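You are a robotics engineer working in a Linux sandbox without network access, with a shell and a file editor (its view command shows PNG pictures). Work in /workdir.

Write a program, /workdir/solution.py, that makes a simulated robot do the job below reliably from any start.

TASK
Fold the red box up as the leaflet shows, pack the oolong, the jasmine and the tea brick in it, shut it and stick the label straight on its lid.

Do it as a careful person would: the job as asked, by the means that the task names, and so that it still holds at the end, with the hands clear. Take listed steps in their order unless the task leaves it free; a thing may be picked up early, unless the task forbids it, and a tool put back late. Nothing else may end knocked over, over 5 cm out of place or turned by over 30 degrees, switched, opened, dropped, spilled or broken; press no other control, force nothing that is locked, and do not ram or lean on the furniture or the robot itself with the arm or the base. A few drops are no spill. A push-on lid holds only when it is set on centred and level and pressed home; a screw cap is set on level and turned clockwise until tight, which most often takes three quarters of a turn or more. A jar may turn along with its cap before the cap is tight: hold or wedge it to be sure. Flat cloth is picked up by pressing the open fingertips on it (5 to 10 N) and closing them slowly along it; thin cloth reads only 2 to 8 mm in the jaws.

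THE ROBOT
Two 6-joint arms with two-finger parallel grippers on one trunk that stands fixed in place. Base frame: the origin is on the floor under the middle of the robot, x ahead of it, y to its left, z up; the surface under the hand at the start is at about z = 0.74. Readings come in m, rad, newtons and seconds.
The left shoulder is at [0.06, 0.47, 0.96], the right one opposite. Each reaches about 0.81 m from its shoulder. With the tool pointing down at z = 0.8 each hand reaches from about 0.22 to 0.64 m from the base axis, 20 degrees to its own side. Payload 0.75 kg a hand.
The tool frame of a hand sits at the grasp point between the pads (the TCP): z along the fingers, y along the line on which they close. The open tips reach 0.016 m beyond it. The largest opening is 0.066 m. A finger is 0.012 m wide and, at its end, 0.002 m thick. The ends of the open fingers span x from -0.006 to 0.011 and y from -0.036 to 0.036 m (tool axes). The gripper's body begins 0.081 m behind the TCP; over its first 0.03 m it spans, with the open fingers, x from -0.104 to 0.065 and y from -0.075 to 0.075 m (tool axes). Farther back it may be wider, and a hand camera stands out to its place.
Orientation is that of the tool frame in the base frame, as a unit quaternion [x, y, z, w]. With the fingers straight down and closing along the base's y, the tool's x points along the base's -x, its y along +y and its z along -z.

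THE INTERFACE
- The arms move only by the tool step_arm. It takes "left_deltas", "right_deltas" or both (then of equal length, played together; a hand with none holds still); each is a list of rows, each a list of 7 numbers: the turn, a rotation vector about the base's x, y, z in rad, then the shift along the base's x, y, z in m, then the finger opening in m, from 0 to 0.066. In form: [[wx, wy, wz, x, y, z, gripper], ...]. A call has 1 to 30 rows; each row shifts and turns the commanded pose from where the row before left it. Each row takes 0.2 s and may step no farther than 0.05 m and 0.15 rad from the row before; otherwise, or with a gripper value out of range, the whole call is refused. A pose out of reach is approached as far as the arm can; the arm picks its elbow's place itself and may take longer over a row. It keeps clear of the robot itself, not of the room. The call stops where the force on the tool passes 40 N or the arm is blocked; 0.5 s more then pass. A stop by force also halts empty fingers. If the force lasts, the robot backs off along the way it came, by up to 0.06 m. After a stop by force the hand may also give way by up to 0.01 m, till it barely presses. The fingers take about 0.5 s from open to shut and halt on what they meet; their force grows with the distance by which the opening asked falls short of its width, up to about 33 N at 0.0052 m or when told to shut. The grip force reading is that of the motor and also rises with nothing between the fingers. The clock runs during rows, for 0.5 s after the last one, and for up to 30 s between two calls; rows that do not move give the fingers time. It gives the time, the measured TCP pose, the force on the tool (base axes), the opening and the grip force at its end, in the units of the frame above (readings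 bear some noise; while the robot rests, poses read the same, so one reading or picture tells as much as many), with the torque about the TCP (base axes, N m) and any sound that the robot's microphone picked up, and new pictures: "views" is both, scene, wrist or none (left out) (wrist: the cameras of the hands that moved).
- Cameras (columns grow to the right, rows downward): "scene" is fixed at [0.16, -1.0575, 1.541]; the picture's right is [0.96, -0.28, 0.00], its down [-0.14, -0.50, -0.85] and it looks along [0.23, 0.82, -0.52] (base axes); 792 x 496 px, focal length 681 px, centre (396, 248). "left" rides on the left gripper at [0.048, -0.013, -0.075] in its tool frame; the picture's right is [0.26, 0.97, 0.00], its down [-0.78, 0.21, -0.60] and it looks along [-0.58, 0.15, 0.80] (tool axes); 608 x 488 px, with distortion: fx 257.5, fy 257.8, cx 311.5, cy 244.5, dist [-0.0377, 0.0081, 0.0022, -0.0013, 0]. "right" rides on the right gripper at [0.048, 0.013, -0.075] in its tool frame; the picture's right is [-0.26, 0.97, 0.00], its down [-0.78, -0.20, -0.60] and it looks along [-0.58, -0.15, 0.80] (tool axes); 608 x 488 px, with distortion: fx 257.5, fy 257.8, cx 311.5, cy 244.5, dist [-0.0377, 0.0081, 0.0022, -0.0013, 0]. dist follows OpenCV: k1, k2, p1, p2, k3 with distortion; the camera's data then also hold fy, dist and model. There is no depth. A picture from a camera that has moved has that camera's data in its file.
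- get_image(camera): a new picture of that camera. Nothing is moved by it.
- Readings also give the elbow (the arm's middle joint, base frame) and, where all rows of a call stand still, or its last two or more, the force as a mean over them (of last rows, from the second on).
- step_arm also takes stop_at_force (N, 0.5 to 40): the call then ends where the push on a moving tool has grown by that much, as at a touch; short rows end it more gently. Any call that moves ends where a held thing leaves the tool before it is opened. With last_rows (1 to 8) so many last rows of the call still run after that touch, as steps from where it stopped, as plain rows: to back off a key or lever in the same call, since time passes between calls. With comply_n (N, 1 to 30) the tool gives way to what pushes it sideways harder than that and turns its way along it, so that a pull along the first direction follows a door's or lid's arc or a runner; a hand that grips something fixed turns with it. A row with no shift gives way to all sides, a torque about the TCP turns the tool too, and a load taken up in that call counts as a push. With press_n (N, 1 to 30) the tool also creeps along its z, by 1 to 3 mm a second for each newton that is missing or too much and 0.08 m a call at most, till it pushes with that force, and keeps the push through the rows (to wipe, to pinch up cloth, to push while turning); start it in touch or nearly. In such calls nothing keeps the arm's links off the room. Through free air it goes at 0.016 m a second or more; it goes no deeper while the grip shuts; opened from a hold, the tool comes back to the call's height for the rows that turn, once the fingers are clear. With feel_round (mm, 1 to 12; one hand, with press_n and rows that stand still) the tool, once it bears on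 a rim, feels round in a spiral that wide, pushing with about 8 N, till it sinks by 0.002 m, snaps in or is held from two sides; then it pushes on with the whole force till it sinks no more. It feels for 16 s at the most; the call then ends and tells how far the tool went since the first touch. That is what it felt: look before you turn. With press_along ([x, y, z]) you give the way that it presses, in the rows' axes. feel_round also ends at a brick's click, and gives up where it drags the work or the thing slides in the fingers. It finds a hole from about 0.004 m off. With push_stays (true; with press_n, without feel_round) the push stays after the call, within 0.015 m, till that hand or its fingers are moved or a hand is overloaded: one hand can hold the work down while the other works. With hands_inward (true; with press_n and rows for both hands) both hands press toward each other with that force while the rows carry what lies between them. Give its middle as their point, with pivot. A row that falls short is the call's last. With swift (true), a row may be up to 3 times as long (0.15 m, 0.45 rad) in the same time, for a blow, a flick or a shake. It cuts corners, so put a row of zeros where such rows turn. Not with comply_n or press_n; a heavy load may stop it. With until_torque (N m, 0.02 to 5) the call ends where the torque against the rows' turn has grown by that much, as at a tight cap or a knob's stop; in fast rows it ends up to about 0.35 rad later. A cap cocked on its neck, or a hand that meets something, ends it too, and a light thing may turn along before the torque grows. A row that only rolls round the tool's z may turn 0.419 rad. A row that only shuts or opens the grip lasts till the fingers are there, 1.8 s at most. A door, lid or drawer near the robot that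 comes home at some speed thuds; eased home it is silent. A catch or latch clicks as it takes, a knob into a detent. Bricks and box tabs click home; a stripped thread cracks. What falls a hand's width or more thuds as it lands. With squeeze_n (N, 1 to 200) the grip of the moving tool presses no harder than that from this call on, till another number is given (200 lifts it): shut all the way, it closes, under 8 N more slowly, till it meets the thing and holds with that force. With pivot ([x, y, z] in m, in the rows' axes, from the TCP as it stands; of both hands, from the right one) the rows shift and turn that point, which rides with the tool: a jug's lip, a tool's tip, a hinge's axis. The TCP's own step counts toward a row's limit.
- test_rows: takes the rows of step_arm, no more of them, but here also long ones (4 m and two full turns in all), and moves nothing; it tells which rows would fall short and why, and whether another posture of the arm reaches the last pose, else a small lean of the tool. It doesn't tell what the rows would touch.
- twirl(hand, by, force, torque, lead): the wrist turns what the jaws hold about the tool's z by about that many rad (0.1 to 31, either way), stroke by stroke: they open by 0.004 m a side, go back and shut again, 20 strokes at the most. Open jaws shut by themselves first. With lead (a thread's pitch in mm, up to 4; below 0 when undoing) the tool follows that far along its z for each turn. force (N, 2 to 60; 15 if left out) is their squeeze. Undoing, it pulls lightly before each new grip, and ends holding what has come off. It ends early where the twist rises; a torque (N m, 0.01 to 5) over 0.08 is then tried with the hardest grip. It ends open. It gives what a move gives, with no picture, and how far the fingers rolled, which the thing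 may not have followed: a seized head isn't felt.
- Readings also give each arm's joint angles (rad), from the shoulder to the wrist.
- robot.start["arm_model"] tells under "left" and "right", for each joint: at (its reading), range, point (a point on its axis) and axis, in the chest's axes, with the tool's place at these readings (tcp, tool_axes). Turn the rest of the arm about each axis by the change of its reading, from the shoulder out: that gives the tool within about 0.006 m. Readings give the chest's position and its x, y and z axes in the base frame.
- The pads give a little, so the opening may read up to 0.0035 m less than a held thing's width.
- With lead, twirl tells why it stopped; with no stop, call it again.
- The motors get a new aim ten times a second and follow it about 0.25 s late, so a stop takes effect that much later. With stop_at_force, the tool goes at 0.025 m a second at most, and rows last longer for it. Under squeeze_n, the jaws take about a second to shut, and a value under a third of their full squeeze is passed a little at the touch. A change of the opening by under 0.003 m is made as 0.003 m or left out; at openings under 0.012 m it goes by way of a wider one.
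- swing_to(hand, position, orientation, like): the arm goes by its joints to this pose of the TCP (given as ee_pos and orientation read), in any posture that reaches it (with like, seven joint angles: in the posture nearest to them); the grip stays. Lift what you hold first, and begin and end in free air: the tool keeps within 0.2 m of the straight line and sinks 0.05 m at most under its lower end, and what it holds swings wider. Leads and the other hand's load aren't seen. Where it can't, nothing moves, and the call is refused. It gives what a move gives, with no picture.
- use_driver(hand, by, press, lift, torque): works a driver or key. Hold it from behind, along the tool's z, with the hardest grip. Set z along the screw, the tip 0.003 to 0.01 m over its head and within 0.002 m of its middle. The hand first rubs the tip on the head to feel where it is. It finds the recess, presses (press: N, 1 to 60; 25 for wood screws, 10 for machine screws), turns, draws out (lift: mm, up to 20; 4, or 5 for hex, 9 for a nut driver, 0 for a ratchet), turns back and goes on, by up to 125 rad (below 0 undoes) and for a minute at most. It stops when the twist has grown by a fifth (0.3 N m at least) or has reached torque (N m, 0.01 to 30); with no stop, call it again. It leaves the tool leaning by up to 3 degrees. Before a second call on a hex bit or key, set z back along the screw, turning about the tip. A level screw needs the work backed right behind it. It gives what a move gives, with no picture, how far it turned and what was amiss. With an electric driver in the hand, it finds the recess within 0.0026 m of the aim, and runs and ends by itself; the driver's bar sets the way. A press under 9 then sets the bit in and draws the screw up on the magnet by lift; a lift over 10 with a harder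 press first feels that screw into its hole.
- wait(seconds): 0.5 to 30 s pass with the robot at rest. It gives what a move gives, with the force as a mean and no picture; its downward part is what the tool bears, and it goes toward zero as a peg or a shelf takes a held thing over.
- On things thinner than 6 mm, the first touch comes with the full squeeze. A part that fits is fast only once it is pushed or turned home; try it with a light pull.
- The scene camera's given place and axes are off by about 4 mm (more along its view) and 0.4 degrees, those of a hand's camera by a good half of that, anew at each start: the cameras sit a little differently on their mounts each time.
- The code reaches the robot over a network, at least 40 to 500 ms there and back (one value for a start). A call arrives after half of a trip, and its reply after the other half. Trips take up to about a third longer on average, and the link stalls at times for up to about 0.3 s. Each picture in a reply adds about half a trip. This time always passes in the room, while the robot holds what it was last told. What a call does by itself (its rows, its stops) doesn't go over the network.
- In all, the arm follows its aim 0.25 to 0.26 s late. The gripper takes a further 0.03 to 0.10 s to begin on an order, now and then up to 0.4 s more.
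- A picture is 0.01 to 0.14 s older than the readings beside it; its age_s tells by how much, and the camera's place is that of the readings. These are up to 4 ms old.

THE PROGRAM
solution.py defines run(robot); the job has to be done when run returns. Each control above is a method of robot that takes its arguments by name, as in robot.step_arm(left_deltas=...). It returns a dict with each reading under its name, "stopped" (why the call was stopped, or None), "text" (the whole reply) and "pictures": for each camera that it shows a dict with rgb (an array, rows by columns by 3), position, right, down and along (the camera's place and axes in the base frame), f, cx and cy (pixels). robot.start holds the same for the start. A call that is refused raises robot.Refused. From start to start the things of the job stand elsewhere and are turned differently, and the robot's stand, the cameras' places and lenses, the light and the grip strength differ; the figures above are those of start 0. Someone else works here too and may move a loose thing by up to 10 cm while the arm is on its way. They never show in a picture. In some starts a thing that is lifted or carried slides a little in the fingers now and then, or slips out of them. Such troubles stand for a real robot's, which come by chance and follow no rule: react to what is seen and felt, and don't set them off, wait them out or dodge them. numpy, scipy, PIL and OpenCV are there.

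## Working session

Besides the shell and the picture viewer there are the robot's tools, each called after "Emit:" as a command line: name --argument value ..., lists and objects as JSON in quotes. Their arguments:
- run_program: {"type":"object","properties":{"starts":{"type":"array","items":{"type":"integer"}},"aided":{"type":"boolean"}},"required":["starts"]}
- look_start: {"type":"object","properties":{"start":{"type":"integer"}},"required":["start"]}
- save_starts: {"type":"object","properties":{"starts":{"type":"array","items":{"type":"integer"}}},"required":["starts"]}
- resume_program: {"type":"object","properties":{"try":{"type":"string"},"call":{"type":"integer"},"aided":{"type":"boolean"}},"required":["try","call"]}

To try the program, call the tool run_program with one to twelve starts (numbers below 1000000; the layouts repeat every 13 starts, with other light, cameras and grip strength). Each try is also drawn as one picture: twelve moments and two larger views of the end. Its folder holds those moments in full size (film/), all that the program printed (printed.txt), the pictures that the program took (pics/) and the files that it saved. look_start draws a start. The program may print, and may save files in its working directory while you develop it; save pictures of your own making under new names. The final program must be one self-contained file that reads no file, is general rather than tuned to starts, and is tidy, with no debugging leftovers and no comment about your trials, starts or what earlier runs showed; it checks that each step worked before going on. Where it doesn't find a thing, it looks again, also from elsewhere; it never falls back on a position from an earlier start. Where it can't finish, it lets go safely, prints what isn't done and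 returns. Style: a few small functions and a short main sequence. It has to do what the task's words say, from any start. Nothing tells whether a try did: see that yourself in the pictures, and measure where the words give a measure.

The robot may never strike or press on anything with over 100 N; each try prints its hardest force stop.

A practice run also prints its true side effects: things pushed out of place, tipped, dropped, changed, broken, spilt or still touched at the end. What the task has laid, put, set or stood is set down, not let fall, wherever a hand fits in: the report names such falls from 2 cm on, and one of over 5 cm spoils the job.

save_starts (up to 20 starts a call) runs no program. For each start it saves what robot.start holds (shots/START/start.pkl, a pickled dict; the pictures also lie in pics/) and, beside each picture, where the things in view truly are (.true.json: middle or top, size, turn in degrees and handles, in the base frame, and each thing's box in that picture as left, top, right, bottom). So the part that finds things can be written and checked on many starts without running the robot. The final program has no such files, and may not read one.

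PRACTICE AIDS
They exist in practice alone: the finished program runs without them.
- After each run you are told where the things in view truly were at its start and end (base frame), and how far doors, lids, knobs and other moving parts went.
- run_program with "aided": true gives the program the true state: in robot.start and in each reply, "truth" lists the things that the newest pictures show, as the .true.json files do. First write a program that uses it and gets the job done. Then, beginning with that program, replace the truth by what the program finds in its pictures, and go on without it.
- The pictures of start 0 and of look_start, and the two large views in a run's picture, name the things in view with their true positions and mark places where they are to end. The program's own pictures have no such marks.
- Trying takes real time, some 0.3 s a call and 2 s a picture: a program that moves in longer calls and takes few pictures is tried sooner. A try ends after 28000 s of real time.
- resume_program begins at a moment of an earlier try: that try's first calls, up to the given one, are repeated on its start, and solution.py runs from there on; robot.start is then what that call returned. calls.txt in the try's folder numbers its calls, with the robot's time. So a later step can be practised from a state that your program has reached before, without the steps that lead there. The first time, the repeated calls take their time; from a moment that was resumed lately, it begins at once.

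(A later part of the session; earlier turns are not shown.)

```bash
cd /workdir && ls && wc -l core.py vis.py room.py find.py geo.py scan.py shift.py carry.py job.py dev.py && cat mk.sh
```

```text
an1.py
an2.py
an3.py
an4.py
an5.py
an6.py
an7.py
base.py
cal.pkl
carry.py
chk.py
core.py
dev.py
e.py
ed.py
feas.py
find.py
geo.py
job.py
kin.py
mk.sh
mont.py
off.py
old
pics
pr.sh
rect.py
room.py
runs
scan.py
shift.py
shots
solution.py
start0
sv
sv.sh
t.py
t2.py
t_find.py
t_plan.py
t_see.py
v
vis.py
  259 core.py
  129 vis.py
   89 room.py
   78 find.py
   99 geo.py
   87 scan.py
   77 shift.py
  108 carry.py
  247 job.py
  137 dev.py
 1310 total
# mk.sh [extra.py|-] [checkpoint.pkl]
cat core.py vis.py room.py find.py geo.py scan.py shift.py carry.py job.py dev.py > solution.py
python3 -c "
import sys,pickle,zlib,base64
f=sys.argv[1] if len(sys.argv)>1 else None
print('RESUME='+(repr(base64.b64encode(open(f,'rb').read())) if f else 'None'))
if f: print('resume at call',pickle.loads(zlib.decompress(open(f,'rb').read()))['n'],file=sys.stderr)" $2 >> solution.py
[ -f "$1" ] && cat $1 >> solution.py
python3 -c "import ast;ast.parse(open('solution.py').read())"
```

```bash
cd /workdir && cat core.py && cat dev.py
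```

```text
import re
import numpy as np, time, pickle, cv2
from scipy.spatial import KDTree
from scipy.spatial.transform import Rotation as Rot
from scipy.sparse.csgraph import dijkstra
np.set_printoptions(precision=1,suppress=True,linewidth=200)
TABLE=0.74
OPEN=0.066
UP=np.array([0,0,1.])
def rx(a): c,s=np.cos(a),np.sin(a); return np.array([[1,0,0],[0,c,-s],[0,s,c]])
def ry(a): c,s=np.cos(a),np.sin(a); return np.array([[c,0,s],[0,1,0],[-s,0,c]])
def rz(a): c,s=np.cos(a),np.sin(a); return np.array([[c,-s,0],[s,c,0],[0,0,1]])
def expm(w): return cv2.Rodrigues(np.asarray(w,float))[0]
def logm(R): return Rot.from_matrix(R).as_rotvec()
def wrap(a): return (a+np.pi)%(2*np.pi)-np.pi
def unit(v): v=np.asarray(v,float); return v/np.linalg.norm(v)
def frame(z,x):
    z=unit(z); x=np.array(x,float); x=unit(x-z*(x@z))
    return np.c_[x,np.cross(z,x),z]
def framey(z,y):
    z=unit(z); y=np.array(y,float); y=unit(y-z*(y@z))
    return np.c_[np.cross(y,z),y,z]
class Failed(Exception): pass
def cs(deg): return np.cos(np.radians(deg)),np.sin(np.radians(deg))
# ---------------------------------------------------------------- arms
L1,L2,L3,BEND=np.hypot(0.06,0.3),0.3,0.1997,np.arctan2(0.06,0.3)
TOOL=np.array([[0,0,1.],[0,1,0],[-1,0,0]])
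TIP=np.array([0.0035,0,0.016])
LO=np.array([-3.03,-1.8,0.3,-3.03,-1.8,-3.03]); HI=np.array([3.03,1.19,3.08,3.03,2.17,3.03])
def fk(side,q):
    R=rz(-side*q[0])@ry(q[1]); p=np.array([0.06,0.47*side,0.96])+R@np.array([0.06,0,0.3])
    R=R@ry(q[2]-np.pi/2); p=p+R[:,0]*L2
    R=R@rx(-side*q[3])@ry(q[4])@rx(-side*q[5]); p=p+R[:,0]*L3
    return p,R@TOOL
def ik(side,p,R,near):
    w=p-R[:,2]*L3-np.array([0.06,0.47*side,0.96])
    r=np.hypot(w[0],w[1]); c=(r*r+w[2]**2-L1*L1-L2*L2)/(2*L1*L2)
    if c>1: return None
    e=np.arccos(c)
    q0=-side*np.arctan2(w[1],w[0]); q1=np.arctan2(r,w[2])-np.arctan2(L2*np.sin(e),L1+L2*c)-BEND; q2=e+BEND
    M=(rz(-side*q0)@ry(q1+q2-np.pi/2)).T@R@TOOL.T
    b=np.arccos(np.clip(M[0,0],-1,1)); a=-side*np.arctan2(M[1,0],-M[2,0]); g=-side*np.arctan2(M[0,1],M[0,2])
    sols=[q for q in (np.array([q0,q1,q2,a,b,g]),np.array([q0,q1,q2,wrap(a+np.pi),-b,wrap(g+np.pi)])) if (q>LO).all() and (q<HI).all()]
    return min(sols,key=lambda q:np.abs(q-near).sum()) if sols else None
def levers(side,q):
    """How the fingertips move with each joint, 6 by 3."""
    def tip(q): p,R=fk(side,q); return p+R@TIP
    p=tip(q)
    return np.array([(tip(q+d*1e-4)-p)/1e-4 for d in np.eye(6)])
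def _slab(*rows): return np.array([(x,y,z) for z,x0,x1,y0,y1 in rows for x in (x0,x1) for y in (y0,y1)])/1000
FINGER=[_slab((17,-2,9.5,-1,4),(-9,-11,14.5,1,15)),_slab((-9,-11,14.5,1,15),(-45,-20,21,3,34),(-66,-20,21,3,36))]
SAG=np.array([0,0.035,0.04,0.06,0.012,0])
STIFF=np.array([43,265,227,10.4,37.1,10.4])
class Arm:
    def __init__(s,rig,name,side):
        s.rig,s.name,s.side=rig,name,side
        s.block=slice(0,15) if side>0 else slice(15,30)
        s.read(rig.robot.start)
        s.cmd=fk(side,s.q+SAG*levers(side,s.q)[:,2])
        s.dead=np.array([3,17,6.5,4,4,4])*1e-3; s.bias=np.zeros(6); s.way=np.zeros(6)
        s.aim=s.q.copy(); s.lead=s.q.copy(); s.grip=OPEN; s.push=np.zeros(3); s.load=0.; s.adrift=False
    def read(s,r):
        s.q=np.delete(r[s.name+'_joint angles'],2); s.width=r[s.name+'_gripper_width']; s.force=np.array(r[s.name+'_wrist_force']); s.torque=np.array(r.get(s.name+'_ft_torque',[0,0,0]))
    def tool(s,q,x=None):
        c=(s.rig.x if x is None else x)[s.block]; p,R=fk(s.side,q+c[:6])
        return p+c[6:9],R
    def tip(s,q=None):
        p,R=s.tool(s.q if q is None else q)
        return p+R@TIP,R
    def solve(s,p,R,near=None):
        c=s.rig.x[s.block]; q=ik(s.side,p-R@TIP-c[6:9],R,s.aim if near is None else near)
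        return None if q is None else q-c[:6]
    def plan(s,poses,step,turn,joint):
        """Joint aims and openings, one a row, through the given fingertip poses."""
        out=[]; q=s.aim; g0=s.grip; F0=s.push
        for pose in poses:
            p,R=pose[:2]; g=pose[2] if len(pose)>2 and pose[2] is not None else g0; F=np.array(pose[3],float) if len(pose)>3 else np.zeros(3); p0,R0=s.tip(q); w=logm(R@R0.T)
            end=s.solve(p,R,pose[4] if len(pose)>4 else q)
            if end is None: raise Failed(f'the {s.name} hand cannot reach {np.round(p*1000)}')
            if joint:
                n=int(np.ceil(max(np.abs(end-q)[:3].sum()*0.5/step,np.abs(end-q)[3:].max()/0.15,1)))
                fine=[s.tip(q+(end-q)*f) for f in np.linspace(0,1,n+1)]
                n=int(np.ceil(n*max(1,max(np.linalg.norm(logm(a[1]@b[1].T)) for a,b in zip(fine,fine[1:]))/turn)))
                qs=[q+(end-q)*(k+1)/n for k in range(n)]
            else:
                n=int(np.ceil(max(np.linalg.norm(p-p0)/step,np.linalg.norm(w)/turn,np.linalg.norm(F-F0)/3,1e-3))); qs=[]
                for k in range(n):
                    f=(k+1)/n; q=s.solve(p0+(p-p0)*f,expm(w*f)@R0,q)
                    if q is None: raise Failed(f'the {s.name} hand cannot get to {np.round(p*1000)}')
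                    qs.append(q)
            out+=[(a,g0+(g-g0)*(k+1)/n,F0+(F-F0)*(k+1)/n) for k,a in enumerate(qs)]; q=qs[-1]; g0=g; F0=F
        return out
    def follow(s,q,poses):
        """The joint angles along the poses from q on, or None where the wrist cannot follow them."""
        qs=[q]
        for a,b in zip(poses,poses[1:]):
            w=logm(b[1]@a[1].T); n=int(np.linalg.norm(w)/.12)+1
            for f in np.arange(1,n+1)/n:
                qs.append(s.solve(a[0]+f*(b[0]-a[0]),expm(f*w)@a[1],qs[-1]))
                if qs[-1] is None or np.abs(qs[-1]-qs[-2]).max()>1: return None
        qs=np.array(qs)
        return qs if (qs>LO).all() and (qs<HI).all() else None
    def postures(s,poses):
        q=s.solve(*poses[0][:2])
        return [] if q is None else [qs for qs in (s.follow(q,poses),s.follow(flipped(q),poses)) if qs is not None]
    def posture(s,poses):
        """Joint angles for the first pose from which the wrist can follow the rest without turning over."""
        options=s.postures(poses)
        if not options: raise Failed(f'the {s.name} hand cannot make the move from {np.round(poses[0][0]*1000)}')
        return min(options,key=lambda qs:np.abs(qs[0]-s.aim).sum()+3*(qs[0,4]<0)+20*max(0,np.abs(qs[:,[3,5]]).max()-2.75))[0]
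    def swing(s,q):
        """By the joints to q, which also gives the arm a known command again."""
        J=levers(s.side,q); s.way=np.sign(q-s.q); p,R=fk(s.side,q+SAG*J[:,2]+s.bias+s.dead*s.way)
        r=s.rig.robot.swing_to(hand=s.name,position=p.tolist(),orientation=Rot.from_matrix(R).as_quat().tolist(),like=np.insert(q,2,0).tolist())
        s.read(r); s.cmd,s.aim,s.lead,s.push,s.adrift=(p,R),q.copy(),q.copy(),np.zeros(3),False
        if r['stopped']: s.resync(); raise Failed(f'the {s.name} hand met something on its way')
    def row(s,q,g,F):
        """One row of step_arm, led by the joints' friction and sag."""
        J=levers(s.side,q); lead=q+J@F/STIFF
        s.way=np.clip(s.way+(lead-s.lead)/0.0015,-1,1); s.aim,s.lead,s.grip,s.push=q,lead,g,F
        p,R=fk(s.side,lead+SAG*J[:,2]+s.bias+s.dead*s.way)
        w,d=logm(R@s.cmd[1].T),p-s.cmd[0]
        w*=min(1,0.149/max(np.linalg.norm(w),1e-9)); d*=min(1,0.049/max(np.linalg.norm(d),1e-9))
        s.cmd=(s.cmd[0]+d,expm(w)@s.cmd[1])
        return [*w,*d,float(np.clip(g,0,OPEN))]
    def resync(s):
        s.cmd=fk(s.side,s.q+SAG*levers(s.side,s.q)[:,2]); s.aim=s.q.copy(); s.lead=s.q.copy(); s.push=np.zeros(3); s.way[:]=0; s.adrift=True
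    def learn(s):
        if s.adrift: return
        e=s.aim-s.q
        if np.abs(e[[3,5]]).max()>0.025 and abs(s.q[4])<0.45: e[[3,5]]=0
        e=np.clip(e,-0.015,0.015)*(np.abs(s.way)>0.99)
        s.bias+=0.6*e; s.dead=np.clip(s.dead+0.2*e*s.way,0.001,0.025)
    def at(s,u,v,w): return s.rig.at(-s.side*u,v,w)
    def dir(s,u,v,w): return s.rig.box()[0]@unit([-s.side*u,v,w])
    def pose(s,point,back,camera,grip=None,push=(0,0,0)):
        return s.at(*point),frame(-s.dir(*back),s.dir(*camera)),grip,s.dir(*push)*np.linalg.norm(push) if any(push) else np.zeros(3)
    def error(s): return s.tip()[0]-s.tip(s.aim)[0]
class Rig:
    def __init__(s,robot):
        s.robot=robot; s.reply=robot.start
        arm=[0.02,0.01,0.012,0.045,0.025,0.04]+[0.004]*3+[0.0025]*3+[0.003]*3
        s.x=np.zeros(39); s.P=np.diag(np.array(arm*2+[0.006]*3+[0.006]*3+[0.02,0.02,0.1])**2)
        s.left,s.right=Arm(s,'left',1),Arm(s,'right',-1); s.arms=(s.left,s.right)
        s.ang={}; s.fixed={}; s.things={}; s.clicks=0; s.goal=None
    def other(s,a): return s.left if a is s.right else s.right
    def call(s,rows,**options):
        """One step_arm call; returns why it was stopped, if it was."""
        reply=s.robot.step_arm(views='none',**{a.name+'_deltas':r for a,r in rows.items()},**options)
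        s.clicks+='click' in reply['text']
        for a in s.arms:
            a.read(reply)
            if reply['stopped'] and (a in rows or 'force' in reply['stopped']): a.resync()
            if abs(a.q[3]-a.aim[3])>2.4: a.aim,a.lead=flipped(a.aim),flipped(a.lead)
        return reply['stopped']
    def move(s,paths,step=0.025,turn=0.11,joint=False,free=True,hold=0,**options):
        """Take the fingertips through poses (point, axes, opening, push); free says that they touch nothing."""
        plans={a:a.plan(p if isinstance(p,list) else [p],step,turn,joint) for a,p in paths.items()}
        done,n=0,max(map(len,plans.values()))+hold
        while done<n:
            end=min(n,done+30)
            why=s.call({a:[a.row(*p[min(i,len(p)-1)]) for i in range(done,end)] for a,p in plans.items()},**options)
            if why and ('left the tool' not in why or any(a.load for a in plans)): raise Failed(why)
            done=done+max(1,int(re.search(r'row (\d+)',why)[1])) if why else end
        if free:
            for a in plans: a.learn()
        else: s.loosen(.001,.007)
    def dwell(s,seconds):
        """Keep still, so that a fold that is held takes its set."""
        s.robot.wait(seconds=seconds)
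    def settle(s,a,tol=0.0012,tries=3):
        for _ in range(tries):
            if np.linalg.norm(a.error())<tol: break
            e=a.aim-a.q; a.way=np.where(np.abs(e)>0.0015,np.sign(e),a.way*0.5)
            s.call({a:[a.row(a.aim,a.grip,a.push)]}); a.learn()
    # ------------------------------------------------------------ seeing
    def box(s,x=None):
        b=(s.x if x is None else x)[36:]
        return rz(b[2]),np.array([b[0],b[1],TABLE+CARD/2])
    def at(s,u,v,w=0.):
        R,t=s.box()
        return t+R@np.array([u,v,w])/1000-UP*CARD/2
    def local(s,p):
        R,t=s.box()
        return (p-t+UP*CARD/2)@R*1000
    def camera(s,view,x):
        if view.arm is None: return view.p0+x[30:33],expm(x[33:36])@view.R0
        a=view.arm; c=x[a.block]; p0,R0=fk(a.side,view.q); p,R=a.tool(view.q,x)
        return p+R@((view.p0-p0)@R0+c[9:12]),R@expm(c[12:15])@R0.T@view.R0
    def look(s,arm=None,pic=None):
        name=arm.name if arm else 'scene'
        if pic is None:
            pic=s.robot.get_image(camera=name)['pictures'][name]
        v=View(pic); v.arm=arm; v.q=arm.q.copy() if arm else None; v.p0,v.R0=v.p,v.R
        v.p,v.R=s.camera(v,s.x)
        if arm:
            p,R=arm.tool(v.q)
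            for k in (1,-1):
                for part in FINGER:
                    hull=cv2.convexHull(v.project(p+((part+[0,arm.width/2,0])*[1,k,1])@R.T).astype(np.int32))
                    cv2.fillConvexPoly(v.hidden,hull,1)
        v.classify(); shade(v)
        return v
    def match(s,views,box,ang):
        """How much of the red in the views a box in this place and fold accounts for."""
        poses=panel_poses(ang); R,t=s.box(np.r_[s.x[:36],box])
        return np.mean([(v.kind*cover(v,v.R.T@R,(t-v.p)@v.R,poses)).sum()/max((v.kind>0).sum(),200) for v in views])
    def search(s,views,box,free,reach):
        names=list(free); x=np.r_[box,[s.ang.get(n,0.) for n in names]]; x0=x.copy(); spread=np.array([free[n] for n in names],float)
        def score(x): return s.match(views,x[:3],{**s.ang,**dict(zip(names,x[3:]))})-0.002*np.sum(((x-x0)[3:]/spread)**2)
        step=np.r_[reach,reach,reach/0.12,spread]; best=score(x)
        while step[0]>0.0008:
            start=x
            for d in np.diag(step):
                for y in (x+d,x-d):
                    c=score(y)
                    if c>best: x,best=y,c; break
            if x is start: step/=2
            elif (c:=score(2*x-start))>best: x,best=2*x-start,c
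        return best,x[:3],dict(zip(names,x[3:]))
    def jacobian(s,fun):
        y=fun(s.x)
        return y,np.stack([(fun(s.x+d*1e-5)-y)/1e-5 for d in np.eye(len(s.x))],1)
    def update(s,H,S,dy,C):
        K=s.P@H.T@np.linalg.inv(S); s.x=s.x+K@dy; s.P=s.P-K@(S-C)@K.T
    def loosen(s,shift,turn):
        s.P[36:,36:]+=np.diag([shift,shift,turn])**2
    def track(s,view,free={},commit=True):
        view.p,view.R=s.camera(view,s.x); Rb,tb=s.box()
        A0,o0=view.R.T@Rb,(tb-view.p)@view.R
        def rel(x):
            (p,R),(Rb,tb)=s.camera(view,x),s.box(x); D=R.T@Rb@A0.T
            return np.r_[logm(D),(tb-p)@R-D@o0]
        _,H=s.jacobian(rel)
        S=H@s.P@H.T+np.diag([0.005]*3+[0.0008]*3 if view.arm else [0.0003]*3+[0.0003]*3)**2
        f=fit_box(view,A0,o0,S,s.ang,free)
        if f and commit and f['n']>=15:
            s.update(H,S,f['x'][:6],f['cov'][:6,:6]); s.ang=f['ang']; view.p,view.R=s.camera(view,s.x)
        return f
    def fit_fingers(s,view):
        a=view.arm; f=np.linspace(.15,.85,8)[:,None]; P=[]; side=[]
        for k in (1,-1):
            A,B=np.array([8.4,32.4*k,16]),np.array([-1,32.4*k,16]); O=A+[0,2.9*k,0]
            for p,q in ((O+[5.1,10.7*k,-25],O),(A,B),(B,B+[-9.2,2.6*k,-25])): P.append(p+f*(q-p)); side.append(k)
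        P=np.array(P)/1000
        def pixels(x):
            p,R=a.tool(view.q,x); c,Rc=s.camera(view,x)
            return view.pix((p+P@R.T-c)@Rc)
        px=pixels(s.x); t=px[:,-1]-px[:,0]; t*=(np.array(side)/np.linalg.norm(t,axis=1))[:,None]
        N=np.repeat(np.c_[-t[:,1],t[:,0]],len(f),0); px=px.reshape(-1,2)
        y,H=s.jacobian(lambda x:(pixels(x).reshape(-1,2)*N).sum(1)); S0=H@s.P@H.T; r=np.zeros(len(y))
        for reach in (22,12,6,3):
            d=np.arange(-reach,reach+.1,.5); L=px[:,None]+N[:,None]*(r[:,None]+d)[...,None]
            b0,b1=sample(view.bright,L-N[:,None]),sample(view.bright,L+N[:,None]); sc=(b1-b0)*(b0<90)
            z=r+d[sc.argmax(1)]
            for c in (reach,reach/2,reach/4):
                noise=np.diag(np.where(sc.max(1)>12,1.+(c/3)**2,1e6)*(1+((z-r)/c)**2)**2); r=S0@np.linalg.solve(S0+noise,z)
        K=s.P@H.T@np.linalg.inv(S0+noise); s.x=s.x+K@z; s.P=s.P-K@H@s.P
        return int((np.abs(z-r)<1).sum())
# ================================================================ development hooks
import traceback,sys
NAMES={'front wall':'front','back wall':'back','lid':'lid','tuck flap':'tuck'}
for _w,_k in (('left','L'),('right','R')):
    NAMES.update({f'{_w} front ear':'fear'+_k,f'{_w} back ear':'bear'+_k,f'{_w} outer wall':'outer'+_k,f'{_w} wall top':'top'+_k,f'{_w} inner wall':'inner'+_k,f'{_w} lid wing':'wing'+_k})
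def true_angles(T): return {NAMES[t['name'][8:]]:t['now'] for t in T or [] if 'now' in t}
def true_box(T):
    b=[t for t in T or [] if t['name']=='red box']
    return np.array([*b[0]['centre'][:2],np.radians(b[0]['yaw'])]) if b else None
def overlay(g,view):
    im=view.rgb[...,::-1].copy(); Rb,tb=g.box(); view.p,view.R=g.camera(view,g.x); Q=(model_points(g.ang)[0]@Rb.T+tb-view.p)@view.R
    for p,z in zip(view.pix(Q),Q[:,2]):
        if z>0.01 and np.abs(p).max()<5000: cv2.circle(im,tuple(np.round(p).astype(int).tolist()),0,(255,255,0),-1)
    return im
class Counter:
    def __init__(s,robot): s._r=robot; s.n=0; s.start=robot.start; s.Refused=robot.Refused; s.seen={}; s.last=None
    def truth(s,age=3): return [t for n,t in s.seen.values() if n>s.n-age]
    def __getattr__(s,k):
        f=getattr(s._r,k)
        def call(**a):
            s.n+=1; r=f(**a); s.last=r
            if k=='get_image': s.seen.update({t['name']:(s.n,t) for t in r.get('truth') or []})
            if r.get('stopped'): log('STOPPED',r['stopped'][:110])
            for l in r['text'].split('\n'):
                if 'heard' in l: log('SOUND',l)
            return r
        return call
G=[None]; LOUD=[0]
def log(*a): print(G[0].robot.n if G[0] else '',*a)
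def ints(x): return '('+' '.join(f'{v:.0f}' for v in x)+')'
def boxerr(g,T):
    t=true_box(T)
    if t is None: return ''
    e=g.x[36:]-t; tilt=[x['tilt'] for x in T if x['name']=='red box'][0]
    return 'box'+ints([*t[:2]*1000,np.degrees(t[2])])+' err'+ints([*e[:2]*1000,np.degrees(wrap(e[2]))])+(f' tilt{tilt}' if tilt>1 else '')
def hands(g): return ' '.join(f'{a.name[0]}{ints(g.local(a.tip()[0]))}e{ints(a.error()@g.box()[0]*1000)}w{a.width*1000:.1f}' for a in g.arms if a.tip()[0][2]<0.89)
def mark(g,tag,*arms):
    for a in arms: cv2.imwrite(f'm{g.robot.n:04d}{a.name[0]}_{tag.replace(" ","")}.jpg',g.look(a).rgb[...,::-1])
    T=g.robot.truth(len(arms)); A=true_angles(T); lab=[t for t in T if t['name']=='label' and tag.startswith('label')]
    log(' *',tag,*[f'{k}={x:.0f}' for k,x in sorted(A.items()) if abs(x)>2 and abs(x-90)>2.5],boxerr(g,T),hands(g),*[ints([*g.local(np.array(t['centre'])),t['yaw'],t['tilt']]) for t in lab])
def hook(name,after=None,before=None,where=None):
    where=globals() if where is None else where; old=where[name]
    def new(*a,**k):
        if before: before(*a,**k)
        try: r=old(*a,**k)
        except Failed as e:
            if not getattr(e,'told',0): log('FAILED in',name,':',e,hands(G[0])); e.told=1
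            raise
        if after: after(r,*a,**k)
        return r
    where[name]=new
def _fit(score,g,views,**free):
    T=g.robot.truth(len(views)); A=true_angles(T)
    log(f'  fit {score:.2f}',*[f'{k}={g.ang.get(k,0):.0f}/{A.get(k,np.nan):.0f}' for k in free],boxerr(g,T),*[f'!{k}={g.ang.get(k,0):.0f}/{x:.0f}' for k,x in A.items() if k not in free and abs(x-g.ang.get(k,0))>9])
    cv2.imwrite(f'o{g.robot.n:04d}.jpg',np.hstack([overlay(g,v) for v in views]))
def _see(r,g,*arms,**free):
    T=g.robot.truth(len(arms)); A=true_angles(T); t=true_box(T)
    bad=t is not None and (np.abs((g.x[36:38]-t[:2])-getattr(g,'off',0)).max()>.004 or abs(wrap(g.x[38]-t[2]))>.04)
    if bad or r<.7 or any(abs(g.ang.get(k,0)-A[k])>7 for k in free if k in A): log(f'  see {r:.2f}',*[a.name[0] for a in arms],*[f'{k}={g.ang.get(k,0):.0f}/{A.get(k,np.nan):.0f}' for k in free],boxerr(g,T))
def _off(score,g,views,**free):
    t=true_box(g.robot.truth(len(views)))
    if t is not None: g.off=g.x[36:38]-t[:2]
def _again(r,g,name,views,reach):
    t=g.robot.seen.get(name); x=g.things[name]
    log('  look',name,r if r is None else round(r*1000),ints([*x[:2]*1000,np.degrees(x[2])]),t and ints([*(x[:2]-t[1]['centre'][:2])*1000,t[1]['centre'][2]*1000,t[1]['yaw'],t[1]['tilt']]))
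hook('fit',_off); hook('fit',_fit); hook('see',_see); hook('look_again',_again)
hook('survey',lambda r,g:log('goal',ints([*g.goal[:2]*1000]),'edge',round(g.edge,3),*[n[0]+ints([*x[:2]*1000,np.degrees(x[2])]) for n,x in g.things.items()]))
hook('choose_grasp',lambda r,g,name,to,*k:log(' grasp',name,ints(to[:2]*1000),round(r[0]),ints([*np.degrees(r[1][:2]),r[1][2]])))
hook('slide_blank',before=lambda g,a,b:log(' slide',*[ints([*s[:2]*1000,np.degrees(s[2])]) for s in (a,b)]))
for _n in 'lever_up lift_wall turn_wall fold_ear_pair centre_box raise_side fork_side latch_side push_flaps crease_lid tuck_in take_label fetch seek back_off'.split():
    hook(_n,before=lambda g,*a,_n=_n:log(' >',_n,*[getattr(x,'name',x) for x in a if isinstance(x,(Arm,int,str))]))
for _n in 'pinch travel fold_side carry'.split(): hook(_n)
_move=Rig.move
def _loud(s,paths,*a,**k):
    try: _move(s,paths,*a,**k)
    except Failed as e:
        if not getattr(e,'told',0): log('FAILED in move from',sys._getframe(2).f_code.co_name,':',str(e)[:90],hands(s)); e.told=1
        raise
    if LOUD[0]: log('    ',*[f"{a.name[0]} F{ints(a.force@s.box()[0])} g{s.robot.last[a.name+'_finger_force']}" for a in paths],hands(s))
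Rig.move=_loud
def ckpt(g,name,step=0):
    d=dict(n=g.robot.n,step=step,rig={k:v for k,v in g.__dict__.items() if k not in('robot','reply','left','right','arms')},arms=[{k:v for k,v in a.__dict__.items() if k!='rig'} for a in g.arms])
    d['rig']['fixed']={k:v.astype(np.float16 if k=='leaflet' else np.float32) for k,v in g.fixed.items()}
    import zlib; open(f'ck_{name}.pkl','wb').write(zlib.compress(pickle.dumps(d)))
def begin(robot):
    g=G[0]=Rig.__new__(Rig); robot=Counter(robot)
    if not RESUME: g.__init__(robot); return g,0
    import zlib,base64; d=pickle.loads(zlib.decompress(base64.b64decode(RESUME))); g.__dict__.update(d['rig']); g.robot=robot; g.reply=robot.start; robot.n=d['n']
    g.fixed={k:v.astype(float) for k,v in g.fixed.items()}; g.left,g.right=g.arms=tuple(Arm.__new__(Arm) for _ in range(2))
    for a,s in zip(g.arms,d['arms']): a.__dict__.update(s); a.rig=g
    return g,d['step']
def steps(g,first,last=99):
    try:
        for k,(what,step) in enumerate(STEPS):
            if first<=k<last: log('STEP',k,what); ckpt(g,k,k); globals()[step.__name__](g)
        ckpt(g,'end',last); log('DONE')
    except Exception as e:
        log('GAVE UP',repr(e)[:200],[f'{f.name}:{f.lineno}' for f in traceback.extract_tb(e.__traceback__) if f.name not in('new','steps','<lambda>')][-4:])
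    for a in (*g.arms,None): cv2.imwrite(f'z{a.name[0] if a else "s"}.jpg',overlay(g,g.look(a)))
    T=g.robot.truth(3); log('END',*[f'{k}={x:.0f}' for k,x in sorted(true_angles(T).items())],boxerr(g,T))
    t=true_box(T)
    if t is not None: log('END',*[x['name'][:5]+ints([*turned(x['centre'][:2]-t[:2],-t[2])*1000,x['centre'][2]*1000-740,(x['yaw']-np.degrees(t[2])+180)%360-180,x['tilt']]) for _,x in g.robot.seen.values() if x['name'] in SIZE])
LAST=99
def run(robot): steps(*begin(robot),LAST)
SNAP=[0]
def snap(g,tag):
    v=g.look(); cv2.imwrite(f's{g.robot.n:04d}_{tag}.jpg',v.rgb[60:400,180:620,::-1]); T=g.robot.truth(1); A=true_angles(T)
    log(' #',tag,*[f'{k}={x:.0f}' for k,x in sorted(A.items()) if abs(x)>2 and k[:3] in('out','top','inn','fro','bac','lid')],boxerr(g,T),hands(g))
_move2=Rig.move
def _snapping(s,*a,**k):
    _move2(s,*a,**k)
    if SNAP[0]: snap(s,sys._getframe(1).f_code.co_name)
Rig.move=_snapping
def trial(f):
    def run(robot):
        g,k=begin(robot)
        try: f(g,*g.arms)
        except Exception as e: log('GAVE UP',repr(e)[:150],[f'{f.name}:{f.lineno}' for f in traceback.extract_tb(e.__traceback__) if f.name not in('new','<lambda>','_loud','_snapping')][-3:])
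        steps(g,99)
    return run
DUMP=[0]
def _dump(kind):
    def f(g,*arms,**free):
        if DUMP[0]: g._dump=dict(kind=kind,x=g.x.copy(),P=g.P.copy(),ang=dict(g.ang),free=free); g._views=[]
    return f
_look=Rig.look
def _keep(s,arm=None,pic=None):
    if getattr(s,'_dump',None) is not None and pic is None:
        pic=s.robot.get_image(camera=arm.name if arm else 'scene')['pictures'][arm.name if arm else 'scene']
        s._views.append(dict(name=arm and arm.name,q=arm and arm.q.copy(),width=arm and arm.width,pic={**pic,'rgb':cv2.imencode('.jpg',np.asarray(pic['rgb']),[1,97])[1]}))
    return _look(s,arm,pic)
Rig.look=_keep
def _save(r,g,*a,**k):
    d=g.__dict__.pop('_dump',None)
    if d: T=g.robot.truth(len(g._views)); pickle.dump({**d,'views':g._views,'box':true_box(T),'true':true_angles(T),'other':[(b.q.copy(),b.width) for b in g.arms]},open(f'd{g.robot.n:04d}.pkl','wb'))
    g.__dict__.pop('_views',None)
hook('see',_save,_dump('see')); hook('locate',_save,_dump('locate'))
```

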